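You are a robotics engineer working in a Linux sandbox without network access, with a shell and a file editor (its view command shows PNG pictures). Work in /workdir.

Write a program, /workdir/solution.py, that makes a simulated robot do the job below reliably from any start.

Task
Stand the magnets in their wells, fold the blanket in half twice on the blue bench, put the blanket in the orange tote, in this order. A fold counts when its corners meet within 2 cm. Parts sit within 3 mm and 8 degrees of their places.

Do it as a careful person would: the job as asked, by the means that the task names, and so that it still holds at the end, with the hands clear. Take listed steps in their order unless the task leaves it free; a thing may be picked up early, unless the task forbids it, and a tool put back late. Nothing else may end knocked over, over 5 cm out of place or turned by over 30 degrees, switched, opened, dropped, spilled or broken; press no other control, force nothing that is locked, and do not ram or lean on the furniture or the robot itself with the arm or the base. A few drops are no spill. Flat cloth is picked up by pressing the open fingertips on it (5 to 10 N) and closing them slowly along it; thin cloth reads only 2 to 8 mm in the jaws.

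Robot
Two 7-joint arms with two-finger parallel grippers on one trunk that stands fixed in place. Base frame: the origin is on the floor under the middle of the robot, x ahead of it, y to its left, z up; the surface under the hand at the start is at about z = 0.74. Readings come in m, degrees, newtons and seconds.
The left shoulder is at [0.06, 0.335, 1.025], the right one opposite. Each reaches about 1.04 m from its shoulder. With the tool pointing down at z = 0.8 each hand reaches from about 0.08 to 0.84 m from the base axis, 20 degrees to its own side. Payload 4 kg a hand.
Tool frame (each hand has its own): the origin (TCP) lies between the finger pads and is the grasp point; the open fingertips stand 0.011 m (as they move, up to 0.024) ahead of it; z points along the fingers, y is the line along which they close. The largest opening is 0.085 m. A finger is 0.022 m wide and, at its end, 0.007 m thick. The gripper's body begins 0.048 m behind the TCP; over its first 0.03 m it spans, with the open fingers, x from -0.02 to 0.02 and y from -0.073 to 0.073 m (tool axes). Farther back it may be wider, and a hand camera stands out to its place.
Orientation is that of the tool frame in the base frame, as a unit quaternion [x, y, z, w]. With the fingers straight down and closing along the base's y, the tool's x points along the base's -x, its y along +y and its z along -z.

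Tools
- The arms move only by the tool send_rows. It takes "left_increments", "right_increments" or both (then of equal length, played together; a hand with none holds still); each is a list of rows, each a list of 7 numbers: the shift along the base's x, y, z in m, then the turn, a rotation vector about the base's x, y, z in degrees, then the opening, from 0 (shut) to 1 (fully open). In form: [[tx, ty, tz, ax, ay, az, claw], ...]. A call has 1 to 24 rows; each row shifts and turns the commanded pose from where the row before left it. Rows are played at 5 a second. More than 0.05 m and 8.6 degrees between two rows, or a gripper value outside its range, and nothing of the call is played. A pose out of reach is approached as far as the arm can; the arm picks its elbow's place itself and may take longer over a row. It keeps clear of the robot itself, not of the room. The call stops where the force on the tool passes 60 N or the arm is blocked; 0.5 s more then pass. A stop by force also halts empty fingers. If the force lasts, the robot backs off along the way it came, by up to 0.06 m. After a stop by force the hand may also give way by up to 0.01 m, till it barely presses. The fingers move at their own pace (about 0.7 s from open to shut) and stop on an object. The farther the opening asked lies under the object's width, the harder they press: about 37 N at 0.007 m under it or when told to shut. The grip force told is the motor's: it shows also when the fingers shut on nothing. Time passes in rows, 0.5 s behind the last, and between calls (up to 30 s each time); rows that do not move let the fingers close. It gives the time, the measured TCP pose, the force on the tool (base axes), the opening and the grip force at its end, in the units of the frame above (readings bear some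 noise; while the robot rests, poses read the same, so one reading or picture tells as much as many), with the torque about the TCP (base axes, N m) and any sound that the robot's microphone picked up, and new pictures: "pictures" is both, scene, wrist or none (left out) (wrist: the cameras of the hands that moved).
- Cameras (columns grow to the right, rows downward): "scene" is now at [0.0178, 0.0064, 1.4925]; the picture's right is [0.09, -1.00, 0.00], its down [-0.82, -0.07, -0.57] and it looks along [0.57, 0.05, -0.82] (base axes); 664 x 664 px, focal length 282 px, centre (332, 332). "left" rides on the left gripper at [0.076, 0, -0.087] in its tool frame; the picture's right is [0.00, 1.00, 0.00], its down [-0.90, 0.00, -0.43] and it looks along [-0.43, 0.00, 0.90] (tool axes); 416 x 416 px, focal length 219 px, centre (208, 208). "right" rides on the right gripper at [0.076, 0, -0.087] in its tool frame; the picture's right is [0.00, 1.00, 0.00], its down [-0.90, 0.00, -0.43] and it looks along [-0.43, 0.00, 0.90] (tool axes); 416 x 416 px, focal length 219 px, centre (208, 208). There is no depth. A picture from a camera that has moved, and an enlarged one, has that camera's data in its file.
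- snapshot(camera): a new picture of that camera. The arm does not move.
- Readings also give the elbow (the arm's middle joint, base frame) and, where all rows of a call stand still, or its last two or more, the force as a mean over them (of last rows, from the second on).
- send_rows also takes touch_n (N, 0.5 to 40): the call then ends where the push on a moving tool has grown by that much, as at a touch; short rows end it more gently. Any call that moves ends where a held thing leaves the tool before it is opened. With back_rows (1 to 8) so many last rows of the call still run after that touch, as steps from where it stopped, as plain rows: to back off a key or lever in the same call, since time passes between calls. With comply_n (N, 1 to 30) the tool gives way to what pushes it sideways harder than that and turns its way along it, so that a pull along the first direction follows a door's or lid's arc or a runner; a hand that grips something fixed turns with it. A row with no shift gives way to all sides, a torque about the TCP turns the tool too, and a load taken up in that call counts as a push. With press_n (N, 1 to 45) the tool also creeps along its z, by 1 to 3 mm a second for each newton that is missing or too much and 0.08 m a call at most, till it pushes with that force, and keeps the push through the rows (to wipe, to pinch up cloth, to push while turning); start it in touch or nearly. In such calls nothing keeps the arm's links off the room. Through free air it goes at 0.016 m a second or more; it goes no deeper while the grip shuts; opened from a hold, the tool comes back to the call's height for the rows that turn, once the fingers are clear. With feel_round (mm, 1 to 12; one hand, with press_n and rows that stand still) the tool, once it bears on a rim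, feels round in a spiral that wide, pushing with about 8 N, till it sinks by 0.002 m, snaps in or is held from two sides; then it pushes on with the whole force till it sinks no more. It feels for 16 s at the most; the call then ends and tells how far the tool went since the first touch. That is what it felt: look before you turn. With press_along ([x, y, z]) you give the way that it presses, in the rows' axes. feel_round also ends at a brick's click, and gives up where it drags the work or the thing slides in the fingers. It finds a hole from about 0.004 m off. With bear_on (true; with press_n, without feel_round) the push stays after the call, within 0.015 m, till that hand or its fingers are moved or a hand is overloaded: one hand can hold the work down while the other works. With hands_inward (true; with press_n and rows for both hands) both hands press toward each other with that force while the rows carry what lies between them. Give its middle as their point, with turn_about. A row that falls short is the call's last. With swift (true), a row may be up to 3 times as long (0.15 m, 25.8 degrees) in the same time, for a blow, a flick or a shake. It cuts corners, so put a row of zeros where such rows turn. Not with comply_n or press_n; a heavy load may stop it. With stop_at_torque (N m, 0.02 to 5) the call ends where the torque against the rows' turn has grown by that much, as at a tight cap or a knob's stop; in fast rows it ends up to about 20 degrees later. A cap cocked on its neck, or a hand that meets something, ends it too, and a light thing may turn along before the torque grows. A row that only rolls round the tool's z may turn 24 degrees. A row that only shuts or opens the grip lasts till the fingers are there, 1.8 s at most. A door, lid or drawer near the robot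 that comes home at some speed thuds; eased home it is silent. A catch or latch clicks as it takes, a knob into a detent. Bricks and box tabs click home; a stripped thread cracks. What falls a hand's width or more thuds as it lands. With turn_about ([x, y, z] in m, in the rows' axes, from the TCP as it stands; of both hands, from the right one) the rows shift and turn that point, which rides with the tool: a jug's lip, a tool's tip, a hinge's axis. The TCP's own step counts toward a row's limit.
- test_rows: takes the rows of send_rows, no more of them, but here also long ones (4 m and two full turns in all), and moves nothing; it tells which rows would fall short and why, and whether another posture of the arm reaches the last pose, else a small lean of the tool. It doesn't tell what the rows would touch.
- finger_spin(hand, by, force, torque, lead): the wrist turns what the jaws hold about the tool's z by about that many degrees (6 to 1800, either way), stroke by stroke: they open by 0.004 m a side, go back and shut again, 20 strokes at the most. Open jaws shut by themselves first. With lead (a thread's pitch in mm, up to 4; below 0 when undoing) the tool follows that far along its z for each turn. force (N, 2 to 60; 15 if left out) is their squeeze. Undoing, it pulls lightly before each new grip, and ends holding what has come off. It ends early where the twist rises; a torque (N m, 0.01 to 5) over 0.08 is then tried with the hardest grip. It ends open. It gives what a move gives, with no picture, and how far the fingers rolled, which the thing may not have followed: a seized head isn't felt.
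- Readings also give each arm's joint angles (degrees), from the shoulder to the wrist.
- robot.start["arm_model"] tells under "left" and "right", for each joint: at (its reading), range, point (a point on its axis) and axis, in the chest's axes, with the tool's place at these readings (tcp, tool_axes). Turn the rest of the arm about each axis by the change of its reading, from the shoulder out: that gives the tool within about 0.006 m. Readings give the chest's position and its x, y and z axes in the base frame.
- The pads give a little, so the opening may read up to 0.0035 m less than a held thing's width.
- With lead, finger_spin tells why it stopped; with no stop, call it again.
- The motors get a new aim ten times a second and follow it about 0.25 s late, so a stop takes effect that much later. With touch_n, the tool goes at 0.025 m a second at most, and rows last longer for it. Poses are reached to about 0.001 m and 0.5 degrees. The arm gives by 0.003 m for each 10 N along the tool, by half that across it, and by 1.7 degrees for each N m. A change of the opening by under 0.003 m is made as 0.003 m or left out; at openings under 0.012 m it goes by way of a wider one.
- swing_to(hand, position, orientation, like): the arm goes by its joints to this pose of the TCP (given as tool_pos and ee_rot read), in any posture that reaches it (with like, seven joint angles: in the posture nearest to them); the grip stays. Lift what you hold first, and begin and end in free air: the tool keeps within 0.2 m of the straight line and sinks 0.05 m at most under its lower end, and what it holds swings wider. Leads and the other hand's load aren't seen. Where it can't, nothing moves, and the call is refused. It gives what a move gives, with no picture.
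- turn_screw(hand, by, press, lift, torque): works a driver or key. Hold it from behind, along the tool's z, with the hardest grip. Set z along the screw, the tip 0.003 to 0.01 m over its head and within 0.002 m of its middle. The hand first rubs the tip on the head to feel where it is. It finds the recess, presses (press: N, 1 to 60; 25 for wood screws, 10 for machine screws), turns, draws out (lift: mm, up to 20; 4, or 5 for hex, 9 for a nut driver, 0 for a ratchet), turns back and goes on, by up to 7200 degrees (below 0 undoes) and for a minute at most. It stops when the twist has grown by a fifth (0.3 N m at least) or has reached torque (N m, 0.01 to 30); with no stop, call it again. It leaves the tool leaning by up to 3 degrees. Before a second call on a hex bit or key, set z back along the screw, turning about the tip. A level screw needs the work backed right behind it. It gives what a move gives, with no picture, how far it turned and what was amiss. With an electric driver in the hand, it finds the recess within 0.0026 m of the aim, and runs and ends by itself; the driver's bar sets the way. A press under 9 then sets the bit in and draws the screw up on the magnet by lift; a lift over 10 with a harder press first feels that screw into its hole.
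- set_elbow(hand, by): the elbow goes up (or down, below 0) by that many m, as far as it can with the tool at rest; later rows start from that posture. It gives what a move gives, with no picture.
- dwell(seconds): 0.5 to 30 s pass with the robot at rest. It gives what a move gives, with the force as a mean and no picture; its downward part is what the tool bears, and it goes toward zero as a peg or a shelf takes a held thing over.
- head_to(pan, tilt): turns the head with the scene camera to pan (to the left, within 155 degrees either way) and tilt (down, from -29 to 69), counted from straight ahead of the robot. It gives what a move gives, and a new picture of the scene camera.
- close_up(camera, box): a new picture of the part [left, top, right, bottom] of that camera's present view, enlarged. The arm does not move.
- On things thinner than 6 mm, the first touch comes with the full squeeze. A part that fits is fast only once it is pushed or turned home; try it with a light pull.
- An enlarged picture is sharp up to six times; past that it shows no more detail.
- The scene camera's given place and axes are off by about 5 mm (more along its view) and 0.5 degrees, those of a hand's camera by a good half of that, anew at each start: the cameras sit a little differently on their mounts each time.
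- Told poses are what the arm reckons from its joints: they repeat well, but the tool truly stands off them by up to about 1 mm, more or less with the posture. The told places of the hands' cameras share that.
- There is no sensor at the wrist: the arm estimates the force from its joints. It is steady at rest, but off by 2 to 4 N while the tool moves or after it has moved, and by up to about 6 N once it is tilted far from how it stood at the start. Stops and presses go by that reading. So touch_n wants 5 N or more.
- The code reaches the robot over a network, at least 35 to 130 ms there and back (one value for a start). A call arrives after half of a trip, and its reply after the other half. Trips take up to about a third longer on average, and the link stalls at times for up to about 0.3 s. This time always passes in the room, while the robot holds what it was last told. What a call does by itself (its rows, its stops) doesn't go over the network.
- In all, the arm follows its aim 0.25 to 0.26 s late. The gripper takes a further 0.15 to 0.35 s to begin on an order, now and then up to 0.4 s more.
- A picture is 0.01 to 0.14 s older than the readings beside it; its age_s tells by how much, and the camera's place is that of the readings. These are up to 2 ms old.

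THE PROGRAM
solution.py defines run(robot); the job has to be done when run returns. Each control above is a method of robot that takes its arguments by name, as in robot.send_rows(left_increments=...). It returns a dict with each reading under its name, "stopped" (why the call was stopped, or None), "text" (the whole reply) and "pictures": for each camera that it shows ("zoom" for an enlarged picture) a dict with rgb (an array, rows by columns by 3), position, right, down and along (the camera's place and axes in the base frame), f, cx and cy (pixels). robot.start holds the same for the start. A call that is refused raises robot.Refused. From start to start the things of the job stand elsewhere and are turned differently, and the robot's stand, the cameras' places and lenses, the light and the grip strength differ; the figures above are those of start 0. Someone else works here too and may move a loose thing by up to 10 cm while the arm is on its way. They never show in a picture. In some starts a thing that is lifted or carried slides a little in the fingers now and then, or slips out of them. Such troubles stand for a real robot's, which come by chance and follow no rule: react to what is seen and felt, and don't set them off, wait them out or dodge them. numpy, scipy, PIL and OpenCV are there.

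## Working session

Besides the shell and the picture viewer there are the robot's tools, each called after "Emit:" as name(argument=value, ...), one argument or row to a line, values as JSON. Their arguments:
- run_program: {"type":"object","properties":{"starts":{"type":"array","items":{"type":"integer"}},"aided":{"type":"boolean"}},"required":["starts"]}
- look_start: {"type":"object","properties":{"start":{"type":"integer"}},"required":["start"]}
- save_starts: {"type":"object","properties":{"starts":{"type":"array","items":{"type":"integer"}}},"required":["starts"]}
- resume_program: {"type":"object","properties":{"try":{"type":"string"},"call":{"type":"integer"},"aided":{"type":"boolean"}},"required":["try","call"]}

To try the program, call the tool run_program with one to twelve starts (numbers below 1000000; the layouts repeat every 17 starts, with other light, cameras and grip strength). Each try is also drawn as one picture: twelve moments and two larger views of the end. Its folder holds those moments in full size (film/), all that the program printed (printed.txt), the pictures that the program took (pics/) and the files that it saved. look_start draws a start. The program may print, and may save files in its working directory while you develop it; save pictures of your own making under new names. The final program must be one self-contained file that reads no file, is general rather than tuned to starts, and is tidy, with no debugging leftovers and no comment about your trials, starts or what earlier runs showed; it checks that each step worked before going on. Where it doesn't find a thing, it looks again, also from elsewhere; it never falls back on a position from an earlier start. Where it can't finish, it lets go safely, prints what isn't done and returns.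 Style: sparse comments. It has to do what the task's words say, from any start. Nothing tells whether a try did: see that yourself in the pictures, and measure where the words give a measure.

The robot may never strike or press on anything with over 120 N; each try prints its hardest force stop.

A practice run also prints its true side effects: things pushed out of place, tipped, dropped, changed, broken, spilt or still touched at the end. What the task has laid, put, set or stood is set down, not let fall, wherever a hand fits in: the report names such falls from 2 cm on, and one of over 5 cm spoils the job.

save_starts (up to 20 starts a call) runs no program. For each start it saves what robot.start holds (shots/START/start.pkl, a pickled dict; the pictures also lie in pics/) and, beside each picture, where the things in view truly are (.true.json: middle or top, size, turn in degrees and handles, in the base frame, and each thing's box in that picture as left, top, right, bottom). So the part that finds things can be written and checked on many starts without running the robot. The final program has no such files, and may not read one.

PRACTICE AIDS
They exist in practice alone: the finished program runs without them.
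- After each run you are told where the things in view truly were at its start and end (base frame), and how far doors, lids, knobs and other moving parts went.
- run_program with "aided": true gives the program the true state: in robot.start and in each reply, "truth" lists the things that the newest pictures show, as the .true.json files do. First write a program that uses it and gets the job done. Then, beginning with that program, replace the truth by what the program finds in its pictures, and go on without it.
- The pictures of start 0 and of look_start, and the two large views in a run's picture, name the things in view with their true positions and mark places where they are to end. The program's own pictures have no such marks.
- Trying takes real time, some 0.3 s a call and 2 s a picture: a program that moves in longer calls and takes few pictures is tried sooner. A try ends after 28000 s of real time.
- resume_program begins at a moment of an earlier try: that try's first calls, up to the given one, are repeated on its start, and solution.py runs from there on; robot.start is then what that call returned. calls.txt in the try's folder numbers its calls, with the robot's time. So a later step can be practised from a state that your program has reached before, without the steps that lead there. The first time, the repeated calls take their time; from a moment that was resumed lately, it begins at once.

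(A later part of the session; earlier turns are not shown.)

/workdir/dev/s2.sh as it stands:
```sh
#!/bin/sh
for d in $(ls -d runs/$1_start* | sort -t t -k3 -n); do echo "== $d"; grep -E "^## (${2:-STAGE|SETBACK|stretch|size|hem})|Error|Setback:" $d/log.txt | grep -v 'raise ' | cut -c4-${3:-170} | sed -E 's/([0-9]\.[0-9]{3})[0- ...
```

Emit:
run_program(
  starts=[51,52,53,54,55,56,58,60,62,63,65,66],
  aided=true,
)

```text
start 51: the program ran to its end; ended at 525 s after 173 calls; force stops 0; side effects: spark blanket is still touched; picture: runs/068_start51/film.png
truly, at the start (base frame, m): magnet middle [0.465, -0.28, 0.757], turned -68.0 degrees; magnet middle [0.524, -0.27, 0.757], turned -90.0 degrees; magnet middle [0.585, -0.274, 0.757], turned -85.0 degrees; magnet middle [0.642, -0.288, 0.757], turned -78.0 degrees; magnet middle [0.853, -0.201, 0.757], turned 141.0 degrees; blanket middle [0.613, 0.373, 0.76], its own corners [[0.459, 0.328, 0.741], [0.579, 0.301, 0.741], [0.656, 0.431, 0.741], [0.667, 0.32, 0.741]], 25% lying open; orange tote top [0.648, -0.115, 0.744], turned -90.0 degrees; tote middle [0.62, -0.115, 0.756], turned -90.0 degrees; small wire spool middle [0.55, -0.478, 0.769], turned -90.0 degrees; spool washer middle [0.66, -0.435, 0.745], turned -90.0 degrees; brake disc middle [0.66, -0.51, 0.745], turned -90.0 degrees
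truly, at the end (base frame, m): magnet middle [0.585, -0.274, 0.757], turned -85.0 degrees; magnet middle [0.642, -0.288, 0.757], turned -78.0 degrees; blanket middle [0.688, 0.25, 0.743], its own corners [[0.44, 0.125, 0.741], [0.489, 0.445, 0.741], [0.938, 0.393, 0.741], [0.904, 0.095, 0.741]], 88% lying open; blue bench top [0.725, 0.384, 0.74], turned 90.0 degrees; orange tote top [0.648, -0.115, 0.744], turned -90.0 degrees; tote middle [0.62, -0.115, 0.756], turned -90.0 degrees

start 52: the program ran to its end; ended at 521 s after 175 calls; force stops 0; side effects: spark blanket is still touched; picture: runs/068_start52/film.png
truly, at the start (base frame, m): magnet middle [0.575, -0.422, 0.757], turned 58.0 degrees; magnet middle [0.352, -0.42, 0.757], turned 84.0 degrees; magnet middle [0.464, -0.437, 0.757], turned -59.0 degrees; magnet middle [0.646, -0.451, 0.757], turned -143.0 degrees; magnet middle [0.78, -0.303, 0.757], turned -150.0 degrees; blanket middle [0.621, 0.149, 0.76], its own corners [[0.463, 0.176, 0.741], [0.582, 0.106, 0.741], [0.682, 0.225, 0.746], [0.626, 0.102, 0.741]], 23% lying open; blue bench top [0.625, 0.234, 0.74], turned 90.0 degrees; orange tote top [0.548, -0.265, 0.744], turned -90.0 degrees; small wire spool middle [0.45, -0.628, 0.769], turned -90.0 degrees; spool washer middle [0.56, -0.585, 0.745], turned -90.0 degrees; tote middle [0.52, -0.265, 0.756], turned -90.0 degrees; brake disc middle [0.56, -0.66, 0.745], turned -90.0 degrees
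truly, at the end (base frame, m): blanket middle [0.596, 0.191, 0.742], its own corners [[0.771, -0.04, 0.741], [0.856, 0.234, 0.741], [0.432, 0.36, 0.74], [0.349, 0.097, 0.749]], 85% lying open; blue bench top [0.625, 0.234, 0.74], turned 90.0 degrees; orange tote top [0.548, -0.265, 0.744], turned -90.0 degrees; flue top middle [0.5, 0.497, 0.75], turned -90.0 degrees; fire grate middle [0.38, 0.5, 0.752], turned 0.0 degrees; firebrick liner middle [0.64, 0.474, 0.803], turned -90.0 degrees; liner comb middle [0.64, 0.5, 0.752], turned -90.0 degrees; firebrick liner middle [0.64, 0.526, 0.803], turned -90.0 degrees; burner foot plate middle [0.525, 0.675, 0.746], turned -90.0 degrees; tote middle [0.52, -0.265, 0.756], turned -90.0 degrees

start 53: the program ran to its end; ended at 287 s after 102 calls; force stops 0; side effects: none; picture: runs/068_start53/film.png
truly, at the start (base frame, m): magnet middle [0.494, -0.23, 0.757], turned -92.0 degrees; magnet middle [0.55, -0.253, 0.757], turned 2.0 degrees; magnet middle [0.622, -0.236, 0.757], turned -80.0 degrees; magnet middle [0.886, -0.148, 0.757], turned -121.0 degrees; magnet middle [0.778, -0.253, 0.757], turned -119.0 degrees; blanket middle [0.64, 0.321, 0.765], its own corners [[0.501, 0.353, 0.741], [0.606, 0.287, 0.741], [0.72, 0.382, 0.741], [0.679, 0.27, 0.756]], 19% lying open; blue bench top [0.725, 0.434, 0.74], turned 90.0 degrees; orange tote top [0.648, -0.065, 0.744], turned -90.0 degrees; small wire spool middle [0.55, -0.428, 0.769], turned -90.0 degrees; tote middle [0.62, -0.065, 0.756], turned -90.0 degrees; spool washer middle [0.66, -0.385, 0.745], turned -90.0 degrees; brake disc middle [0.66, -0.46, 0.745], turned -90.0 degrees
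truly, at the end (base frame, m): magnet middle [0.494, -0.23, 0.757], turned -92.0 degrees; magnet middle [0.55, -0.253, 0.757], turned 2.0 degrees; magnet middle [0.622, -0.236, 0.757], turned -80.0 degrees; magnet middle [0.886, -0.148, 0.757], turned -121.0 degrees; magnet middle [0.778, -0.253, 0.757], turned -119.0 degrees; blanket middle [0.652, -0.08, 0.75], its own corners [[0.54, 0.022, 0.745], [0.536, -0.016, 0.745], [0.54, -0.05, 0.745], [0.525, -0.015, 0.745]], 28% lying open; blue bench top [0.725, 0.434, 0.74], turned 90.0 degrees; orange tote top [0.648, -0.065, 0.744], turned -90.0 degrees; tote middle [0.62, -0.065, 0.756], turned -90.0 degrees; fire grate middle [0.48, 0.7, 0.752], turned 0.0 degrees; flue top middle [0.6, 0.697, 0.75], turned -90.0 degrees; spool washer middle [0.66, -0.385, 0.745], turned -90.0 degrees; small wire spool middle [0.55, -0.428, 0.769], turned -90.0 degrees; firebrick liner middle [0.74, 0.674, 0.803], turned -90.0 degrees; firebrick liner middle [0.74, 0.726, 0.803], turned -90.0 degrees; brake disc middle [0.66, -0.46, 0.745], turned -90.0 degrees

start 54: the program ran to its end; ended at 523 s after 171 calls; force stops 0; side effects: spark blanket is still touched; picture: runs/068_start54/film.png
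truly, at the start (base frame, m): magnet middle [0.471, -0.334, 0.757], turned -115.0 degrees; magnet middle [0.526, -0.323, 0.757], turned -81.0 degrees; magnet middle [0.625, -0.342, 0.757], turned -108.0 degrees; magnet middle [0.689, -0.344, 0.757], turned -30.0 degrees; magnet middle [0.783, -0.338, 0.757], turned -167.0 degrees; blanket middle [0.68, 0.36, 0.762], its own corners [[0.526, 0.327, 0.741], [0.646, 0.288, 0.741], [0.743, 0.435, 0.741], [0.685, 0.331, 0.774]], 24% lying open; blue bench top [0.725, 0.334, 0.74], turned 90.0 degrees; orange tote top [0.648, -0.165, 0.744], turned -90.0 degrees; tote middle [0.62, -0.165, 0.756], turned -90.0 degrees; small wire spool middle [0.55, -0.528, 0.769], turned -90.0 degrees; spool washer middle [0.66, -0.485, 0.745], turned -90.0 degrees; brake disc middle [0.66, -0.56, 0.745], turned -90.0 degrees
truly, at the end (base frame, m): magnet middle [0.471, -0.334, 0.757], turned -115.0 degrees; magnet middle [0.526, -0.323, 0.757], turned -81.0 degrees; magnet middle [0.625, -0.342, 0.757], turned -108.0 degrees; magnet middle [0.689, -0.344, 0.757], turned -30.0 degrees; magnet middle [0.783, -0.338, 0.757], turned -167.0 degrees; blanket middle [0.623, 0.408, 0.807], its own corners [[0.561, 0.173, 0.754], [0.661, 0.303, 0.746], [0.649, 0.525, 1.04], [0.571, 0.501, 0.741]], 31% lying open; blue bench top [0.725, 0.334, 0.74], turned 90.0 degrees; orange tote top [0.648, -0.165, 0.744], turned -90.0 degrees; firebrick liner middle [0.74, 0.574, 0.803], turned -90.0 degrees; firebrick liner middle [0.74, 0.626, 0.803], turned -90.0 degrees; flue top middle [0.6, 0.597, 0.75], turned -90.0 degrees; liner comb middle [0.74, 0.6, 0.752], turned -90.0 degrees; fire grate middle [0.48, 0.6, 0.752], turned 0.0 degrees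; tote middle [0.62, -0.165, 0.756], turned -90.0 degrees; small wire spool middle [0.55, -0.528, 0.769], turned -90.0 degrees; burner foot plate middle [0.625, 0.775, 0.746], turned -90.0 degrees

start 55: the program ran to its end; ended at 523 s after 158 calls; force stops 0; side effects: spark blanket is still touched; picture: runs/068_start55/film.png
truly, at the start (base frame, m): magnet middle [0.118, -0.632, 0.757], turned -135.0 degrees; magnet middle [0.089, -0.683, 0.757], turned 15.0 degrees; magnet middle [0.174, -0.711, 0.757], turned -128.0 degrees; magnet middle [0.056, -0.618, 0.757], turned 143.0 degrees; magnet middle [0.293, -0.823, 0.757], turned 54.0 degrees; blanket middle [0.622, -0.399, 0.764], its own corners [[0.52, -0.291, 0.741], [0.562, -0.413, 0.741], [0.712, -0.373, 0.751], [0.617, -0.429, 0.775]], 20% lying open; blue bench top [0.749, -0.347, 0.74], turned 45.0 degrees; orange tote top [0.341, -0.645, 0.744], turned -135.0 degrees; small wire spool middle [0.015, -0.833, 0.769], turned -135.0 degrees; spool washer middle [0.124, -0.88, 0.745], turned -135.0 degrees; brake disc middle [0.071, -0.933, 0.745], turned -135.0 degrees; brake spring middle [0.06, -1.015, 0.75], turned -135.0 degrees; wing nut middle [0.01, -1.064, 0.75], turned -135.0 degrees; feeder base middle [-0.135, -1.011, 0.82], turned -135.0 degrees; tote middle [0.322, -0.626, 0.756], turned -135.0 degrees
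truly, at the end (base frame, m): magnet middle [0.118, -0.632, 0.757], turned -135.0 degrees; magnet middle [0.089, -0.683, 0.757], turned 15.0 degrees; magnet middle [0.174, -0.711, 0.757], turned -128.0 degrees; magnet middle [0.056, -0.618, 0.757], turned 143.0 degrees; magnet middle [0.293, -0.823, 0.757], turned 54.0 degrees; blanket middle [0.428, -0.491, 0.842], its own corners [[0.404, -0.534, 0.773], [0.404, -0.554, 0.978], [0.428, -0.432, 0.753], [0.558, -0.32, 0.741]], 22% lying open; orange tote top [0.341, -0.645, 0.744], turned -135.0 degrees; tote middle [0.322, -0.626, 0.756], turned -135.0 degrees; fire grate middle [0.764, 0.014, 0.752], turned -45.0 degrees

start 56: the program ran to its end; ended at 305 s after 102 calls; force stops 0; side effects: none; picture: runs/068_start56/film.png
truly, at the start (base frame, m): magnet middle [0.425, -0.43, 0.757], turned -90.0 degrees; magnet middle [0.477, -0.434, 0.757], turned -71.0 degrees; magnet middle [0.639, -0.44, 0.757], turned 102.0 degrees; magnet middle [0.377, -0.431, 0.757], turned 89.0 degrees; magnet middle [0.888, -0.39, 0.757], turned -118.0 degrees; blanket middle [0.578, 0.116, 0.764], its own corners [[0.439, 0.112, 0.741], [0.537, 0.081, 0.741], [0.62, 0.202, 0.741], [0.702, 0.179, 0.768]], 20% lying open; blue bench top [0.675, 0.234, 0.74], turned 90.0 degrees; orange tote top [0.597, -0.265, 0.744], turned -90.0 degrees; small wire spool middle [0.5, -0.628, 0.769], turned -90.0 degrees; spool washer middle [0.61, -0.585, 0.745], turned -90.0 degrees; tote middle [0.57, -0.265, 0.756], turned -90.0 degrees; brake disc middle [0.61, -0.66, 0.745], turned -90.0 degrees
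truly, at the end (base frame, m): magnet middle [0.425, -0.43, 0.757], turned -90.0 degrees; magnet middle [0.477, -0.434, 0.757], turned -71.0 degrees; magnet middle [0.639, -0.44, 0.757], turned 102.0 degrees; magnet middle [0.377, -0.431, 0.757], turned 89.0 degrees; magnet middle [0.888, -0.39, 0.757], turned -118.0 degrees; blanket middle [0.603, -0.273, 0.754], its own corners [[0.454, -0.248, 0.746], [0.501, -0.197, 0.745], [0.572, -0.151, 0.786], [0.471, -0.262, 0.757]], 27% lying open; blue bench top [0.675, 0.234, 0.74], turned 90.0 degrees; orange tote top [0.597, -0.265, 0.744], turned -90.0 degrees; tote middle [0.57, -0.265, 0.756], turned -90.0 degrees; firebrick liner middle [0.69, 0.526, 0.803], turned -90.0 degrees; firebrick liner middle [0.69, 0.474, 0.803], turned -90.0 degrees; fire grate middle [0.43, 0.5, 0.752], turned 0.0 degrees; flue top middle [0.55, 0.497, 0.75], turned -90.0 degrees; burner foot plate middle [0.575, 0.675, 0.746], turned -90.0 degrees; liner comb middle [0.69, 0.5, 0.752], turned -90.0 degrees; spool washer middle [0.61, -0.585, 0.745], turned -90.0 degrees

start 58: the program ran to its end; ended at 413 s after 148 calls; force stops 0; side effects: none; picture: runs/068_start58/film.png
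truly, at the start (base frame, m): magnet middle [0.383, -0.619, 0.757], turned -81.0 degrees; magnet middle [0.45, -0.63, 0.757], turned -93.0 degrees; magnet middle [0.521, -0.64, 0.757], turned -110.0 degrees; magnet middle [0.626, -0.649, 0.757], turned 128.0 degrees; magnet middle [0.79, -0.635, 0.757], turned 82.0 degrees; blanket middle [0.647, -0.032, 0.764], its own corners [[0.502, -0.005, 0.741], [0.597, -0.083, 0.741], [0.716, 0.001, 0.743], [0.658, -0.046, 0.776]], 22% lying open; orange tote top [0.548, -0.465, 0.744], turned -90.0 degrees; tote middle [0.52, -0.465, 0.756], turned -90.0 degrees; fire grate middle [0.38, 0.3, 0.752], turned 0.0 degrees; flue top middle [0.5, 0.297, 0.75], turned -90.0 degrees
truly, at the end (base frame, m): magnet middle [0.383, -0.619, 0.757], turned -81.0 degrees; magnet middle [0.45, -0.63, 0.757], turned -93.0 degrees; magnet middle [0.521, -0.64, 0.757], turned -110.0 degrees; magnet middle [0.626, -0.649, 0.757], turned 128.0 degrees; magnet middle [0.79, -0.635, 0.757], turned 82.0 degrees; blanket middle [0.54, -0.469, 0.749], its own corners [[0.43, -0.392, 0.757], [0.415, -0.409, 0.745], [0.416, -0.386, 0.748], [0.427, -0.397, 0.751]], 26% lying open; blue bench top [0.625, 0.034, 0.74], turned 90.0 degrees; orange tote top [0.548, -0.465, 0.744], turned -90.0 degrees; tote middle [0.52, -0.465, 0.756], turned -90.0 degrees; firebrick liner middle [0.64, 0.326, 0.803], turned -90.0 degrees; firebrick liner middle [0.64, 0.274, 0.803], turned -90.0 degrees; burner foot plate middle [0.525, 0.475, 0.746], turned -90.0 degrees; flue top middle [0.5, 0.297, 0.75], turned -90.0 degrees; liner comb middle [0.64, 0.3, 0.752], turned -90.0 degrees; window plate middle [0.6, 0.606, 0.801], turned 0.0 degrees; fire grate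 middle [0.38, 0.3, 0.752], turned 0.0 degrees

start 60: the program ran to its end; ended at 523 s after 193 calls; force stops 0; side effects: spark blanket is still touched; picture: runs/068_start60/film.png
truly, at the start (base frame, m): magnet middle [0.514, -0.682, 0.757], turned -70.0 degrees; magnet middle [0.336, -0.682, 0.757], turned 54.0 degrees; magnet middle [0.782, -0.639, 0.757], turned -75.0 degrees; magnet middle [0.451, -0.679, 0.757], turned 142.0 degrees; magnet middle [0.697, -0.604, 0.757], turned -121.0 degrees; blanket middle [0.542, -0.132, 0.761], its own corners [[0.39, -0.113, 0.741], [0.503, -0.157, 0.741], [0.607, -0.084, 0.741], [0.527, -0.178, 0.744]], 23% lying open; blue bench top [0.575, -0.016, 0.74], turned 90.0 degrees; orange tote top [0.497, -0.515, 0.744], turned -90.0 degrees; tote middle [0.47, -0.515, 0.756], turned -90.0 degrees; spool washer middle [0.51, -0.835, 0.745], turned -90.0 degrees; small wire spool middle [0.4, -0.878, 0.769], turned -90.0 degrees; fire grate middle [0.33, 0.25, 0.752], turned 0.0 degrees; firebrick liner middle [0.59, 0.224, 0.803], turned -90.0 degrees; brake disc middle [0.51, -0.91, 0.745], turned -90.0 degrees; flue top middle [0.45, 0.247, 0.75], turned -90.0 degrees
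truly, at the end (base frame, m): magnet middle [0.514, -0.682, 0.757], turned -70.0 degrees; magnet middle [0.336, -0.682, 0.757], turned 54.0 degrees; magnet middle [0.782, -0.639, 0.757], turned -75.0 degrees; magnet middle [0.451, -0.679, 0.757], turned 142.0 degrees; magnet middle [0.697, -0.604, 0.757], turned -121.0 degrees; blanket middle [0.383, -0.189, 1.249], its own corners [[0.372, -0.113, 1.135], [0.364, -0.183, 1.116], [0.374, -0.159, 1.11], [0.36, -0.136, 1.122]], 9% lying open; blue bench top [0.575, -0.016, 0.74], turned 90.0 degrees; orange tote top [0.497, -0.515, 0.744], turned -90.0 degrees; tote middle [0.47, -0.515, 0.756], turned -90.0 degrees
solution.py:1015: RuntimeWarning: Mean of empty slice.
  return self.relief[(abs(ahead) < 0.06) & (abs(left) < norm(a - b) / 2)].mean()
  ret = ret.dtype.type(ret / rcount)

start 62: the program ran to its end; ended at 8 s after 3 calls; force stops 0; side effects: none; picture: runs/068_start62/film.png
truly, at the start (base frame, m): magnet middle [0.475, -0.324, 0.757], turned 42.0 degrees; magnet middle [0.545, -0.34, 0.757], turned 63.0 degrees; magnet middle [0.603, -0.316, 0.757], turned -83.0 degrees; magnet middle [0.667, -0.337, 0.757], turned 45.0 degrees; magnet middle [0.775, -0.337, 0.757], turned -88.0 degrees; blanket middle [0.722, 0.208, 0.76], its own corners [[0.582, 0.277, 0.741], [0.662, 0.19, 0.741], [0.798, 0.24, 0.741], [0.706, 0.167, 0.742]], 23% lying open; blue bench top [0.725, 0.334, 0.74], turned 90.0 degrees; orange tote top [0.648, -0.165, 0.744], turned -90.0 degrees; tote middle [0.62, -0.165, 0.756], turned -90.0 degrees; small wire spool middle [0.55, -0.528, 0.769], turned -90.0 degrees; spool washer middle [0.66, -0.485, 0.745], turned -90.0 degrees
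truly, at the end (base frame, m): magnet middle [0.475, -0.324, 0.757], turned 42.0 degrees; magnet middle [0.545, -0.34, 0.757], turned 63.0 degrees; magnet middle [0.603, -0.316, 0.757], turned -83.0 degrees; magnet middle [0.667, -0.337, 0.757], turned 45.0 degrees; magnet middle [0.775, -0.337, 0.757], turned -88.0 degrees; blanket middle [0.722, 0.208, 0.76], its own corners [[0.582, 0.277, 0.741], [0.662, 0.19, 0.741], [0.798, 0.24, 0.741], [0.706, 0.167, 0.742]], 23% lying open; blue bench top [0.725, 0.334, 0.74], turned 90.0 degrees; orange tote top [0.648, -0.165, 0.744], turned -90.0 degrees; tote middle [0.62, -0.165, 0.756], turned -90.0 degrees; small wire spool middle [0.55, -0.528, 0.769], turned -90.0 degrees; spool washer middle [0.66, -0.485, 0.745], turned -90.0 degrees; firebrick liner middle [0.74, 0.574, 0.803], turned -90.0 degrees

start 63: the program ran to its end; ended at 342 s after 119 calls; force stops 0; side effects: none; picture: runs/068_start63/film.png
truly, at the start (base frame, m): magnet middle [0.352, -0.437, 0.757], turned 57.0 degrees; magnet middle [0.507, -0.418, 0.757], turned -74.0 degrees; magnet middle [0.617, -0.434, 0.757], turned 1.0 degrees; magnet middle [0.558, -0.445, 0.757], turned -91.0 degrees; magnet middle [0.72, -0.419, 0.757], turned 174.0 degrees; blanket middle [0.614, 0.115, 0.763], its own corners [[0.463, 0.073, 0.741], [0.595, 0.068, 0.741], [0.648, 0.197, 0.744], [0.634, 0.077, 0.761]], 21% lying open; blue bench top [0.625, 0.234, 0.74], turned 90.0 degrees; orange tote top [0.548, -0.265, 0.744], turned -90.0 degrees; spool washer middle [0.56, -0.585, 0.745], turned -90.0 degrees; small wire spool middle [0.45, -0.628, 0.769], turned -90.0 degrees; tote middle [0.52, -0.265, 0.756], turned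 -90.0 degrees; brake disc middle [0.56, -0.66, 0.745], turned -90.0 degrees; brake spring middle [0.61, -0.725, 0.75], turned -90.0 degrees
truly, at the end (base frame, m): magnet middle [0.352, -0.437, 0.757], turned 57.0 degrees; magnet middle [0.507, -0.418, 0.757], turned -74.0 degrees; magnet middle [0.617, -0.434, 0.757], turned 1.0 degrees; magnet middle [0.558, -0.445, 0.757], turned -91.0 degrees; magnet middle [0.72, -0.419, 0.757], turned 174.0 degrees; blanket middle [0.55, -0.265, 0.75], its own corners [[0.448, -0.16, 0.746], [0.452, -0.235, 0.75], [0.453, -0.169, 0.752], [0.443, -0.171, 0.746]], 26% lying open; blue bench top [0.625, 0.234, 0.74], turned 90.0 degrees; orange tote top [0.548, -0.265, 0.744], turned -90.0 degrees; tote middle [0.52, -0.265, 0.756], turned -90.0 degrees; firebrick liner middle [0.64, 0.526, 0.803], turned -90.0 degrees; firebrick liner middle [0.64, 0.474, 0.803], turned -90.0 degrees; flue top middle [0.5, 0.497, 0.75], turned -90.0 degrees; liner comb middle [0.64, 0.5, 0.752], turned -90.0 degrees; fire grate middle [0.38, 0.5, 0.752], turned 0.0 degrees; burner foot plate middle [0.525, 0.675, 0.746], turned -90.0 degrees; spool washer middle [0.56, -0.585, 0.745], turned -90.0 degrees

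start 65: the program ran to its end; ended at 287 s after 109 calls; force stops 0; side effects: none; picture: runs/068_start65/film.png
truly, at the start (base frame, m): magnet middle [0.446, -0.398, 0.757], turned -44.0 degrees; magnet middle [0.526, -0.384, 0.757], turned -37.0 degrees; magnet middle [0.61, -0.38, 0.757], turned -103.0 degrees; magnet middle [0.666, -0.382, 0.757], turned -92.0 degrees; magnet middle [0.776, -0.392, 0.757], turned -81.0 degrees; blanket middle [0.66, 0.293, 0.762], its own corners [[0.518, 0.248, 0.741], [0.635, 0.244, 0.741], [0.69, 0.373, 0.743], [0.679, 0.256, 0.757]], 22% lying open; orange tote top [0.648, -0.215, 0.744], turned -90.0 degrees; small wire spool middle [0.55, -0.578, 0.769], turned -90.0 degrees; spool washer middle [0.66, -0.535, 0.745], turned -90.0 degrees; brake disc middle [0.66, -0.61, 0.745], turned -90.0 degrees; brake spring middle [0.71, -0.675, 0.75], turned -90.0 degrees; feeder base middle [0.57, -0.81, 0.82], turned -90.0 degrees; wing nut middle [0.71, -0.745, 0.75], turned -90.0 degrees; tote middle [0.62, -0.215, 0.756], turned -90.0 degrees
truly, at the end (base frame, m): magnet middle [0.446, -0.398, 0.757], turned -44.0 degrees; magnet middle [0.526, -0.384, 0.757], turned -37.0 degrees; magnet middle [0.61, -0.38, 0.757], turned -103.0 degrees; magnet middle [0.666, -0.382, 0.757], turned -92.0 degrees; magnet middle [0.776, -0.392, 0.757], turned -81.0 degrees; blanket middle [0.627, 0.193, 0.741], its own corners [[0.798, -0.041, 0.741], [0.452, -0.043, 0.741], [0.455, 0.428, 0.741], [0.808, 0.425, 0.741]], 99% lying open; blue bench top [0.725, 0.284, 0.74], turned 90.0 degrees; orange tote top [0.648, -0.215, 0.744], turned -90.0 degrees; tote middle [0.62, -0.215, 0.756], turned -90.0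 degrees; small wire spool middle [0.55, -0.578, 0.769], turned -90.0 degrees; spool washer middle [0.66, -0.535, 0.745], turned -90.0 degrees; brake disc middle [0.66, -0.61, 0.745], turned -90.0 degrees

start 66: the program ran to its end; ended at 521 s after 180 calls; force stops 0; side effects: spark blanket is still touched; picture: runs/068_start66/film.png
truly, at the start (base frame, m): magnet middle [0.505, -0.431, 0.757], turned -141.0 degrees; magnet middle [0.909, -0.352, 0.757], turned -84.0 degrees; magnet middle [0.585, -0.427, 0.757], turned -69.0 degrees; magnet middle [0.679, -0.433, 0.757], turned -93.0 degrees; magnet middle [0.749, -0.461, 0.757], turned -172.0 degrees; blanket middle [0.624, 0.162, 0.761], its own corners [[0.487, 0.107, 0.741], [0.625, 0.114, 0.741], [0.644, 0.267, 0.752], [0.639, 0.113, 0.741]], 22% lying open; blue bench top [0.725, 0.234, 0.74], turned 90.0 degrees; orange tote top [0.648, -0.265, 0.744], turned -90.0 degrees; tote middle [0.62, -0.265, 0.756], turned -90.0 degrees
truly, at the end (base frame, m): magnet middle [0.505, -0.431, 0.757], turned -141.0 degrees; magnet middle [0.909, -0.352, 0.757], turned -84.0 degrees; magnet middle [0.585, -0.427, 0.757], turned -69.0 degrees; magnet middle [0.679, -0.433, 0.757], turned -93.0 degrees; magnet middle [0.749, -0.461, 0.757], turned -172.0 degrees; blanket middle [0.791, -0.02, 0.81], its own corners [[0.644, -0.018, 0.76], [0.774, 0.197, 0.741], [0.833, -0.035, 0.77], [0.814, -0.126, 1.017]], 28% lying open; blue bench top [0.725, 0.234, 0.74], turned 90.0 degrees; orange tote top [0.648, -0.265, 0.744], turned -90.0 degrees; tote middle [0.62, -0.265, 0.756], turned -90.0 degrees
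```

```bash
cd /workdir; sh dev/s2.sh 068 'STAGE|SETBACK|RES|variant|Error' 130 | tr '\n' ';' | sed 's/;==/\n==/g'
```

```text
== runs/068_start51;STAGE rough 111.4;STAGE rough 200.5;STAGE spread 237.2;STAGE rough 456.1;STAGE spread 491.6;eoutError: cap
== runs/068_start52;STAGE rough 128.7;STAGE rough 254.1;SETBACK the blanket slipped out 334.8;STAGE rough 414.4;STAGE spread 456.6;STAGE spread 501.4;eoutError: cap
== runs/068_start53;STAGE rough 111.6;STAGE spread 146.7;STAGE flat 150.5;STAGE half 183.4;variant (0.03, 0.012);RES fold2 [[-28, 9, -1], [13, -1, 0], [24, -8, 1], [-9, 0, -1]] worst 54 mid [438, 358, 742] [0.035, 0.035] 0.763 0.28;RES again [[-43, 8, 0], [-2, -6, 0], [59, 4, 0], [-15, -7, 0]] worst 102 mid [453, 329, 741] [0.034, 0.035] 0.77 0.26;RES tote [[-37, 4, 0], [1, 1, 0], [35, 5, 0], [0, -10, 0]] worst 72 mid [535, -15, 745] [0.085, 0.085] 0.779 0.28;STAGE done 286.6
== runs/068_start54;STAGE rough 133.6;STAGE rough 325.7;STAGE rough 494.7;eoutError: cap
== runs/068_start55;SETBACK the arms would meet 102.4;STAGE rough 185.8;SETBACK could not pinch the trailing end 283.5;SETBACK could not pinch the trailing end 356.5;SETBACK could not pinch the trailing end 428.8;SETBACK could not pinch the trailing end 502.4;eoutError: cap
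== runs/068_start56;STAGE rough 125.4;STAGE spread 167.0;STAGE flat 171.6;STAGE half 207.9;variant (0.03, 0.012);RES fold2 [[-42, 14, 2], [-1, 12, -1], [40, -14, 1], [3, -12, -1]] worst 87 mid [415, 186, 742] [0.035, 0.035] 0.767 0.31;RES again [[-4, -19, 1], [-32, 24, 0], [-20, 36, 0], [56, -41, 0]] worst 109 mid [436, 158, 741] [0.035, 0.035] 0.777 0.26;RES tote [[33, -46, -13], [-17, 2, -14], [-63, 73, 27], [47, -29, -2]] worst 158 mid [500, -214, 759] [0.085, 0.085] 0.786 0.;STAGE done 305.4
== runs/068_start58;STAGE rough 113.0;STAGE spread 148.6;STAGE spread 184.9;STAGE spread 218.0;STAGE spread 264.5;STAGE flat 268.5;STAGE half 305.6;variant (0.036, 0.036, 0.012);RES fold2 [[-5, 1, 6], [20, -2, -2], [-8, 0, -2], [-6, 0, 0]] worst 28 mid [366, -6, 743] [0.035, 0.035] 0.771 0.26;RES again [[-3, 3, 6], [13, -3, -3], [-6, -2, -2], [-4, 1, 0]] worst 20 mid [350, -39, 744] [0.035, 0.035] 0.763 0.26;RES tote [[-4, 8, 7], [13, -7, -5], [-10, -6, -2], [1, 5, 1]] worst 26 mid [422, -396, 750] [0.085, 0.085] 0.772 0.26;STAGE done 412.9
== runs/068_start60;STAGE rough 185.8;STAGE spread 219.0;STAGE spread 256.1;STAGE spread 291.5;STAGE spread 328.4;STAGE flat 332.4;STAGE half 370.8;variant (0.036, 0.036, 0.012);RES fold2 [[-9, -8, 0], [20, 5, 0], [-10, 8, 0], [-1, -6, 0]] worst 31 mid [302, -18, 741] [0.035, 0.035] 0.779 0.27;RES again [[23, -31, 1], [-11, 16, -1], [-33, 38, -1], [20, -24, -1]] worst 89 mid [323, -11, 742] [0.035, 0.035] 0.773 0.28;SETBACK could not pick up the folded blanket 502.3;eoutError: cap
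== runs/068_start62;n_path>.Setback: swing_to was refused: it found no way there; nothing moved
== runs/068_start63;STAGE rough 153.9;STAGE spread 191.5;STAGE flat 196.4;STAGE half 232.4;variant (0.036, 0.036, 0.012);RES fold2 [[28, -10, -1], [-2, 5, 2], [-30, 9, -1], [4, -4, -1]] worst 61 mid [355, 152, 742] [0.034, 0.035] 0.768 0.25;RES again [[11, 8, -4], [10, -8, 1], [-16, -3, 3], [-5, 4, -1]] worst 30 mid [334, 135, 745] [0.035, 0.035] 0.774 0.25;RES tote [[-24, -1, -3], [51, 3, 1], [-15, 4, 3], [-13, -6, -3]] worst 75 mid [449, -184, 748] [0.084, 0.085] 0.786 0.26;STAGE done 341.6
== runs/068_start65;STAGE rough 113.3;STAGE spread 149.9;STAGE spread 185.6;STAGE spread 231.1;STAGE spread 268.7;STAGE flat 272.5;SETBACK the arms would meet 272.5;STAGE flat 274.2;SETBACK the arms would meet 274.2;STAGE flat 275.9;SETBACK the arms would meet 275.9;STAGE flat 277.7;SETBACK the arms would meet 277.7;STAGE flat 279.4;SETBACK the arms would meet 279.4;STAGE flat 281.2;SETBACK the arms would meet 281.2;STAGE flat 282.9;SETBACK the arms would meet 282.9;STAGE flat 284.6;SETBACK the arms would meet 284.6;STAGE flat 286.3;SETBACK the arms would meet 286.3
== runs/068_start66;STAGE rough 109.8;STAGE spread 145.3;STAGE flat 149.9;STAGE half 180.2;variant (0.03, 0.012);RES fold2 [[-16, 10, 3], [-4, 3, -2], [22, -11, -2], [-2, -2, 0]] worst 44 mid [429, 163, 743] [0.034, 0.034] 0.773 0.26;RES again [[10, -1, 5], [-11, 10, -1], [-25, 7, -3], [26, -16, -1]] worst 56 mid [459, 164, 744] [0.035, 0.034] 0.77 0.26;SETBACK could not pick up the folded blanket 316.5;SETBACK the blanket is not in view 450.9;eoutError: cap;
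```

```bash
cd /workdir; python3 dev/f2.py 068_start53 068_start56 068_start58 068_start63 068_start66 | sed 's/  */ /g; s/<[a-z_<]* len/ len/' | grep -v '^ease_off\|^sweep_off\|^grip len.* 35/\|^reach' | cut -c1-130
```

```text
== 068_start53
gather len [181 177 183 173] e [-180 176 182 -171] n [-19 -19 -20 -23] z [1 1 1 1] -3 77/3 77/2
gather len [158 152 159 150] e [-158 151 158 -149] n [-14 -22 -23 -19] z [1 1 1 1] 6 30/2 30/2
grip len [169 163 169 162] e [-168 162 168 -160] n [-18 -19 -21 -22] z [1 1 1 1] 6 76/0 76/0
gather len [172 160 166 164] e [-171 159 165 -162] n [-16 -17 -19 -21] z [1 1 1 1] -3 76/0 77/1
gather len [172 160 166 163] e [-171 159 165 -162] n [-16 -17 -18 -20] z [1 1 1 1] -4 78/3 78/2
gather len [137 124 131 129] e [-136 122 129 -128] n [-13 -21 -21 -14] z [1 1 1 2] 6 13/6 12/4
grip len [137 121 126 127] e [-136 119 124 -126] n [-10 -19 -21 -13] z [1 1 2 2] 7 6/11 6/13
lift len [139 121 124 126] e [-137 119 122 -123] n [-12 -16 -18 -17] z [1 1 2 2] 20 6/12 4/30
follow len [143 130 127 113] e [-19 -14 0 -21] n [ -6 -14 -21 -15] z [18 31 34 49] 159 6/12 4/30
follow len [136 99 90 117] e [-134 -94 -83 -113] n [-17 -26 -32 -25] z [1 2 3 1] 16 6/12 4/30
gather len [156 116 106 138] e [-156 -116 -104 -138] n [ -1 -11 -18 -10] z [1 2 3 1] 0 63/2 63/2
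gather len [133 95 84 116] e [-133 -94 -83 -116] n [ 1 -9 -15 -6] z [1 2 3 1] 5 16/4 16/2
grip len [132 92 80 117] e [-132 -92 -78 -117] n [ -1 -10 -16 -7] z [1 1 2 2] 5 9/28 8/6
lift len [141 100 89 123] e [-139 -98 -86 -121] n [ 4 -6 -12 -3] z [1 1 2 2] 21 8/26 4/30
follow len [135 99 103 99] e [-40 -20 -3 -31] n [12 -8 -3 -6] z [51 83 77 85] 180 8/25 4/30
follow len [144 103 45 116] e [-144 -102 -42 -115] n [ 6 -7 3 -10] z [1 1 1 1] 15 8/25 4/30
gather len [155 116 54 129] e [-155 -115 -54 -128] n [ 0 -14 -4 -16] z [1 1 1 1] 0 62/2 62/1
gather len [132 92 32 105] e [-132 -91 -31 -104] n [ 1 -14 -4 -15] z [1 1 0 1] 6 16/2 16/2
grip len [130 91 31 104] e [-130 -90 -30 -103] n [ 0 -14 -4 -17] z [1 1 1 1] 6 12/26 7/27
lift len [135 96 38 106] e [-134 -93 -32 -102] n [ -1 -14 -3 -19] z [1 1 1 1] 21 12/26 6/22
follow len [136 104 110 103] e [-21 -7 22 -37] n [ -5 -11 -10 0] z [59 90 85 97] 193 12/24 6/23
follow len [138 102 68 104] e [-137 -100 -66 -100] n [-11 -15 -11 -26] z [5 5 5 5] 19 10/21 6/22
## STAGE done 286.6
== 068_start56
gather len [155 156 162 150] e [-153 155 160 -148] n [-25 -21 -25 -25] z [1 2 4 3] 6 30/2 30/1
grip len [161 158 164 156] e [-160 156 162 -155] n [-18 -23 -27 -18] z [1 2 4 3] 9 76/0 76/0
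gather len [137 127 133 133] e [-135 126 131 -131] n [-21 -17 -22 -20] z [1 2 4 3] 6 14/13 15/15
grip len [137 126 131 133] e [-135 125 129 -131] n [-21 -17 -22 -20] z [1 2 4 3] 6 12/42 13/39
lift len [145 124 129 140] e [-142 120 125 -137] n [-19 -16 -21 -19] z [1 2 4 3] 26 11/42 4/42
follow len [166 152 126 144] e [49 20 12 6] n [ 11 2 -23 -13] z [ 1 9 36 16] 159 7/23 4/42
follow len [179 137 99 135] e [-178 -136 -97 -134] n [ 12 8 -19 -16] z [3 1 3 1] 16 7/24 4/42
gather len [155 114 72 109] e [-153 -112 -72 -108] n [23 20 -6 -4] z [3 1 4 1] -1 62/2 63/2
gather len [133 92 47 86] e [-132 -91 -45 -85] n [ 9 9 -14 -13] z [2 1 1 1] 4 16/3 16/4
grip len [135 95 44 83] e [-134 -94 -42 -83] n [ 13 11 -14 -11] z [2 1 1 1] 4 10/39 6/30
lift len [141 104 56 85] e [-138 -100 -51 -81] n [22 18 -7 -9] z [2 1 2 1] 24 4/13 5/29
follow len [143 176 199 82] e [-9 0 47 -9] n [ 6 49 74 -18] z [ 37 10 1 100] 180 4/14 5/28
follow len [132 164 158 74] e [-131 -158 -148 -69] n [ -1 43 54 -23] z [1 1 1 1] 15 4/14 5/28
gather len [125 156 147 75] e [-125 -151 -139 -68] n [ -6 38 49 -31] z [2 1 1 1] 2 62/0 62/0
gather len [126 156 148 74] e [-125 -152 -139 -67] n [ -6 37 49 -31] z [2 1 1 1] -2 63/2 62/2
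gather len [105 137 129 57] e [-104 -131 -119 -45] n [-10 38 49 -35] z [1 1 1 1] 5 16/2 16/4
grip len [104 137 131 57] e [-104 -131 -120 -44] n [ -8 41 52 -36] z [1 3 1 1] 4 6/19 4/42
lift len [106 138 133 58] e [-103 -129 -119 -45] n [ -4 44 55 -29] z [1 6 1 1] 25 6/18 4/42
follow len [107 144 217 58] e [-25 15 -46 -18] n [-13 18 92 -29] z [ 89 51 1 145] 193 6/18 4/42
follow len [ 79 118 182 54] e [ -65 -117 -162 -47] n [-43 5 77 -26] z [ 5 5 46 11] 19 5/42 4/41
## STAGE done 305.4
== 068_start58
gather len [173 182 183 176] e [-171 180 182 -174] n [-20 -19 -24 -21] z [ 9 15 1 1] -6 78/4 77/3
gather len [153 162 164 155] e [-151 161 163 -153] n [-23 -17 -21 -23] z [ 8 15 1 1] 3 36/2 36/2
grip len [162 169 171 164] e [-161 168 170 -163] n [-14 -14 -19 -14] z [ 8 15 1 1] 1 76/0 76/0
gather len [141 150 152 144] e [-140 149 151 -143] n [-15 -11 -15 -15] z [ 8 14 1 1] 3 36/3 36/3
grip len [149 158 159 150] e [-148 157 159 -150] n [ -8 -8 -13 -7] z [ 8 15 1 1] 2 76/0 77/0
gather len [151 158 159 152] e [-149 157 158 -152] n [ -9 -8 -13 -9] z [ 8 15 1 1] -7 78/4 76/2
gather len [120 128 129 121] e [-119 127 129 -120] n [-11 -8 -12 -10] z [ 7 14 1 1] 4 15/15 13/4
grip len [113 122 126 114] e [-112 121 125 -114] n [-13 -8 -11 -12] z [ 7 14 1 1] 4 5/5 6/10
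lift len [118 124 132 121] e [-117 123 129 -119] n [-14 -13 -12 -14] z [ 8 13 1 1] 20 5/5 4/33
follow len [124 126 143 130] e [-17 8 -5 -9] n [-16 -17 -17 -17] z [20 18 1 14] 143 5/4 4/33
follow len [123 99 126 124] e [-122 -97 -126 -123] n [ -9 -14 -10 -11] z [9 1 1 3] 15 5/5 5/33
gather len [151 127 155 153] e [-150 -126 -154 -152] n [ -7 -11 -8 -8] z [9 1 1 3] 2 62/0 62/0
gather len [152 127 156 153] e [-151 -127 -156 -153] n [ -8 -12 -9 -9] z [9 1 1 3] -1 63/2 63/1
gather len [126 103 130 127] e [-125 -101 -129 -126] n [-16 -19 -16 -17] z [9 1 1 3] 6 17/7 16/3
grip len [122 101 128 124] e [-120 -98 -126 -122] n [-20 -23 -20 -21] z [9 1 1 2] 7 7/23 9/30
lift len [120 102 128 125] e [-118 -98 -125 -122] n [-16 -20 -16 -17] z [9 1 1 3] 23 6/21 3/32
follow len [125 127 141 128] e [-14 16 2 0] n [-24 -26 -29 -27] z [57 56 41 54] 179 6/21 3/32
follow len [125 111 129 127] e [-123 -106 -125 -124] n [-24 -30 -28 -25] z [9 1 1 3] 16 7/21 3/32
gather len [153 138 157 154] e [-151 -136 -155 -153] n [-21 -27 -25 -22] z [10 1 2 4] -1 63/2 62/0
gather len [128 115 134 130] e [-127 -112 -132 -128] n [-21 -27 -25 -22] z [10 1 1 3] 6 16/2 15/0
grip len [124 116 134 128] e [-122 -112 -131 -125] n [-24 -28 -26 -25] z [10 1 2 4] 6 8/29 6/12
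lift len [123 117 136 126] e [-120 -112 -132 -122] n [-25 -28 -27 -26] z [12 1 3 4] 22 8/28 4/32
follow len [126 129 144 129] e [-22 15 -2 -11] n [-12 -18 -11 -16] z [70 67 50 66] 194 7/29 4/33
follow len [119 108 128 115] e [-115 -97 -119 -109] n [-31 -44 -44 -33] z [15 5 6 10] 25 7/28 4/32
## STAGE done 412.9
== 068_start63
gather len [183 170 178 180] e [-182 169 177 -179] n [20 20 21 18] z [3 3 1 2] -5 77/4 77/3
gather len [164 149 158 161] e [-163 147 156 -160] n [19 22 23 16] z [3 3 1 2] 3 35/2 35/1
grip len [168 149 158 165] e [-167 147 156 -164] n [21 19 21 19] z [3 3 1 1] 6 76/0 76/0
gather len [148 130 138 145] e [-147 128 136 -144] n [17 21 23 15] z [3 3 1 2] 3 36/2 36/2
grip len [150 130 139 146] e [-149 129 137 -145] n [18 19 20 16] z [3 3 1 1] 6 76/0 76/0
gather len [120 104 113 115] e [-118 103 112 -114] n [18 17 18 16] z [3 3 1 1] 5 17/22 12/4
grip len [119 105 114 116] e [-118 104 113 -115] n [14 16 16 12] z [3 3 1 1] 5 16/39 4/39
lift len [113 109 119 114] e [-109 107 117 -111] n [19 11 11 14] z [3 3 1 3] 23 15/36 4/39
follow len [118 106 137 122] e [-24 -4 -7 -11] n [19 2 -2 12] z [29 37 6 22] 143 15/36 4/39
follow len [ 71 98 126 93] e [ 67 97 125 91] n [17 2 -1 11] z [1 4 1 1] 15 15/36 4/39
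gather len [ 98 127 155 122] e [ 97 127 155 122] n [16 1 -2 10] z [1 4 1 1] -1 62/2 62/1
gather len [ 75 116 137 109] e [ 73 116 137 108] n [19 9 2 14] z [1 2 2 1] 6 17/5 16/2
grip len [ 78 112 135 112] e [ 76 111 135 111] n [18 11 5 13] z [1 3 1 1] 8 7/27 4/39
lift len [ 81 106 130 113] e [ 74 102 127 109] n [23 21 17 21] z [1 4 3 1] 25 4/38 4/39
follow len [157 99 137 131] e [-31 -3 -17 -24] n [21 27 27 24] z [27 84 46 53] 179 4/38 3/39
follow len [104 106 128 118] e [101 99 124 115] n [20 36 33 24] z [1 6 9 4] 16 4/39 3/39
gather len [104 107 131 119] e [103 104 129 118] n [12 28 23 16] z [1 6 8 4] 4 16/2 15/1
grip len [107 106 134 123] e [106 102 132 122] n [11 28 22 15] z [1 5 8 4] 5 8/33 4/17
lift len [118 104 141 133] e [115 98 139 131] n [ 5 25 14 7] z [1 1 9 4] 24 7/31 4/16
follow len [176 100 162 162] e [-18 2 0 -6] n [ -3 -14 -9 1] z [19 95 32 32] 194 7/30 4/15
follow len [158 83 149 147] e [158 83 149 147] n [ 0 -5 -6 4] z [ 6 10 11 6] 20 7/30 4/16
## STAGE done 341.6
== 068_start66
gather len [179 177 182 176] e [-177 176 180 -174] n [-22 -20 -23 -23] z [4 1 6 5] -4 77/4 77/2
gather len [154 155 158 152] e [-152 154 157 -150] n [-22 -14 -17 -23] z [4 1 6 5] 5 28/2 28/2
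grip len [163 163 167 160] e [-161 161 165 -158] n [-26 -21 -25 -27] z [4 1 5 6] 7 76/0 76/0
gather len [137 131 136 131] e [-135 130 134 -128] n [-24 -19 -22 -27] z [4 1 5 4] 6 13/5 9/0
grip len [136 127 126 126] e [-134 125 122 -123] n [-25 -22 -29 -29] z [5 1 5 3] 6 5/10 6/26
lift len [133 130 129 124] e [-129 125 122 -119] n [-24 -28 -35 -29] z [5 1 5 3] 25 5/8 4/37
follow len [146 141 134 130] e [-10 -3 7 -6] n [ -5 -14 -30 -18] z [15 20 30 32] 160 5/8 4/37
follow len [136 125 105 124] e [-134 -122 -96 -120] n [-19 -25 -39 -30] z [6 1 1 3] 15 5/8 4/36
gather len [129 118 95 116] e [-128 -117 -90 -114] n [ -8 -14 -28 -19] z [6 1 1 3] 5 16/1 16/1
grip len [126 116 92 110] e [-126 -115 -87 -108] n [-12 -17 -31 -23] z [7 1 1 4] 6 5/8 7/32
lift len [132 125 102 116] e [-131 -123 -97 -113] n [ -2 -7 -23 -15] z [6 1 1 4] 24 4/4 7/32
follow len [140 165 181 114] e [-5 -2 17 -6] n [12 24 26 -3] z [40 16 1 66] 180 4/3 7/31
follow len [129 152 165 114] e [-128 -150 -163 -113] n [ 8 19 16 -6] z [8 3 1 2] 15 4/4 7/30
gather len [117 139 152 100] e [-116 -137 -151 -100] n [11 23 19 -3] z [9 3 1 3] 5 62/0 62/0
gather len [117 139 152 100] e [-116 -137 -150 -100] n [11 22 19 -3] z [9 3 1 2] 0 62/0 62/1
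gather len [101 123 135 84] e [-100 -121 -134 -84] n [10 22 18 -4] z [8 3 1 3] 4 15/2 16/5
grip len [ 99 123 135 82] e [ -98 -120 -133 -82] n [10 22 19 -3] z [8 3 1 3] 4 1/36 9/37
gather len [117 141 153 102] e [-116 -138 -151 -102] n [12 25 22 -1] z [8 3 1 3] -1 63/2 62/1
gather len [ 96 118 132 81] e [ -95 -116 -130 -81] n [10 23 20 -3] z [8 3 1 2] 4 15/3 14/2
grip len [ 94 118 130 79] e [ -93 -115 -128 -79] n [11 23 20 -3] z [8 3 1 2] 4 2/37 8/34
gather len [118 141 153 106] e [-117 -138 -151 -106] n [16 29 27 3] z [8 3 1 3] -1 63/2 62/2
gather len [100 123 135 87] e [ -99 -119 -132 -87] n [15 29 27 2] z [8 3 1 3] 4 14/3 15/2
grip len [ 97 120 132 83] e [ -96 -116 -129 -83] n [17 30 28 3] z [8 3 1 3] 4 2/13 8/33
## SETBACK could not pick up the folded blanket 316.5
```

```bash
cd /workdir; for s in 53 66 56; do grep -B8 -A1 'STAGE half' runs/068_start$s/log.txt | cut -c1-170 | grep -v '^     >'; done; grep -n 'STAGE flat' -B5 runs/068_start53/log.txt | cut -c1-120 | grep '\]' | head -3; sed -n 58,68p runs/068_start53/calls.txt; ls runs/068_start53/pics | tr '\n' ' ' | sed 's/[0-9]*_[a-z]*.json//g'
```

```text
     c [[0.445, 0.477, 0.741], [0.434, 0.12, 0.741], [0.433, 0.114, 0.741], [0.441, 0.468, 0.741]] open 0.48 top 0.771
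## follow [0.0021, 0.0028]
##      TRUE [357, 6, 354, 9, 363, 348] [[445, 477, 1], [434, 120, 1], [433, 114, 1], [441, 468, 1]] top 0.771
[60] send_rows grip<sweep_off<fold_once t=177.1 real=661  | l [0.6499 0.4371 0.7549] F[0.5, -1.0, 0.3] gap 0.0265 g0.1 q[ -5  55  12  71 -11  55 -73] | r [0.6506 0.139  0
[61] send_rows sweep_off<fold_once t=179.6 real=667  | l [0.6801 0.4376 0.8352] F[0.0, -1.0, -1.3] gap 0.026 g0.0 q[ -5  53  11  58 -10  70 -75] | r [0.6809 0.1398 0.8353
[62] send_rows reach<view_at<overlook<inspect<measure t=183.4 real=671 right+left | l [0.5129 0.2922 1.0657] F[1.5, 0.4, -0.8] gap 0.0849 g0.0 q[ -3  15 -10  82   4  77  
## size [-4.5522  4.3456] [-3.3761 -2.8885] [1.1407 0.6973 2.5211 1.0033] [0.6626 0.1146 0.6707 0.4649 0.4285 0.1138 0.4362 0.4731]
##      TRUE [357, 6, 354, 9, 363, 348] [[445, 477, 1], [434, 120, 1], [433, 114, 1], [441, 468, 1]] top 0.754
## STAGE half 183.4
[63] send_rows reach<hover<refine<fold_again t=187.7 real=677 right+left | l [0.6406 0.2897 0.8697] F[-0.7, -2.2, 0.5] gap 0.0849 g0.1 q[ 0 38 -7 83  6 50 -7] | r [0.4583
##      TRUE [354, 7, 356, 3, 358, 352] [[441, 271, 4], [438, -83, 1], [435, -87, 6], [439, 269, 5]] top 0.77
[60] send_rows grip<sweep_off<fold_once t=174.0 real=596  | l [0.6541 0.2383 0.7547] F[0.6, 1.9, -0.7] gap 0.0264 g0.1 q[ -8  60 -37  70  37  61  58] | r [ 0.6536 -0.0576
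     c [[0.441, 0.271, 0.744], [0.438, -0.083, 0.741], [0.435, -0.087, 0.746], [0.439, 0.269, 0.746]] open 0.5 top 0.763
[61] send_rows sweep_off<fold_once t=176.4 real=602  | l [0.6843 0.2383 0.8348] F[0.3, -0.6, -0.7] gap 0.0264 g0.1 q[ -7  58 -38  57  33  74  64] | r [ 0.6837 -0.058   0.
[62] send_rows reach<view_at<overlook<inspect<measure t=180.2 real=608 right+left | l [0.4743 0.0855 1.0302] F[-0.4, -0.7, -1.5] gap 0.0851 g0.1 q[ 18  18 -25  86  17  69
## shift left [0.0003 0.0003 0.    ] [0.9363 1.     1.0605]
## size [ 1.1129 -3.8178] [-1.565  -3.2852] [0.6711 1.3311 1.9923 3.112 ] [ 0.433   0.2691  0.4307 -0.087   0.6689  0.265   0.6649 -0.0861]
##      TRUE [354, 7, 356, 3, 358, 352] [[441, 271, 4], [438, -83, 1], [435, -87, 6], [439, 269, 6]] top 0.75
## STAGE half 180.2
[63] send_rows reach<hover<refine<fold_again t=184.1 real=612 right+left | l [0.4586 0.0914 0.8732] F[1.1, 1.9, -0.1] gap 0.0851 g0.1 q[ 26  23 -18 114  37  34 -70] | r [
##      TRUE [354, 7, 355, 5, 360, 349] [[394, 276, 1], [402, -78, 2], [398, -84, 4], [395, 271, 3]] top 0.77
[60] send_rows grip<sweep_off<fold_once t=201.4 real=777  | l [0.6115 0.25   0.7554] F[0.3, -0.4, 0.7] gap 0.0264 g0.1 q[ -5  52 -24  81  24  51  64] | r [ 0.6134 -0.0474
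     c [[0.395, 0.276, 0.741], [0.402, -0.078, 0.742], [0.398, -0.084, 0.744], [0.395, 0.271, 0.743]] open 0.5 top 0.762
[61] send_rows sweep_off<fold_once t=203.9 real=783  | l [0.6415 0.2494 0.8356] F[0.1, -0.4, 0.0] gap 0.0264 g0.1 q[ -5  50 -26  70  22  65  67] | r [ 0.6438 -0.0465  0.8
[62] send_rows reach<view_at<overlook<inspect<measure t=207.9 real=787 right+left | l [0.4732 0.0988 1.0304] F[1.3, 0.0, -0.5] gap 0.0848 g0.0 q[ 25  19  -9  82   7  74 -
## shift left None [1.0442 1.     1.0153]
## size [ 1.837 -3.765] [-1.5966 -1.3478] [0.6504 0.9046 1.7273 3.3603] [ 0.3933  0.2751  0.3966 -0.0817  0.6292  0.2776  0.6326 -0.0736]
##      TRUE [354, 7, 355, 5, 360, 349] [[395, 276, 1], [402, -78, 2], [398, -84, 4], [395, 271, 3]] top 0.754
## STAGE half 207.9
[63] send_rows reach<hover<refine<fold_again t=211.4 real=792 right+left | l [0.42   0.0985 0.8732] F[0.6, 0.4, 1.5] gap 0.0848 g0.2 q[ 41  18  -2 120  30  30 -69] | r [0
136-## shift left None [1.0002 1.     0.9756]
138-##      TRUE [354, 473, 351, 469, 591, 586] [[913, 454, 1], [896, 100, 1], [423, 123, 1], [444, 474, 1]] top 0.749
139-## size [-4.4826 -6.106 ] [-5.3188 -5.8957] [1.5259 1.0222 0.9128 0.8559] [6.3898 4.7725 3.4239 1.4873] [0.04059221,
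58 170.9 s send_rows
59 175.9 s send_rows
60 177.1 s send_rows
61 179.6 s send_rows
62 183.4 s send_rows
63 187.7 s send_rows
64 189.7 s send_rows
65 191.1 s send_rows
66 194.5 s send_rows
67 195.2 s send_rows
68 197.0 s send_rows
 000_left.png  000_right.png  000_scene.png  005_left.png  006_right.png  007_scene.png  008_right.png  009_right.png  009_scene.png  010_left.png  011_left.png  011_right.png  024_right.png  038_right.png  053_left.png  053_right.png  069_left.png  069_right.png  071_left.png  071_right.png  083_left.png  083_right.png  085_left.png  085_right.png  095_left.png  096_right.png  105_left.png  105_right.png  118_left.png  118_right.png  131_left.png  131_right.png 
```

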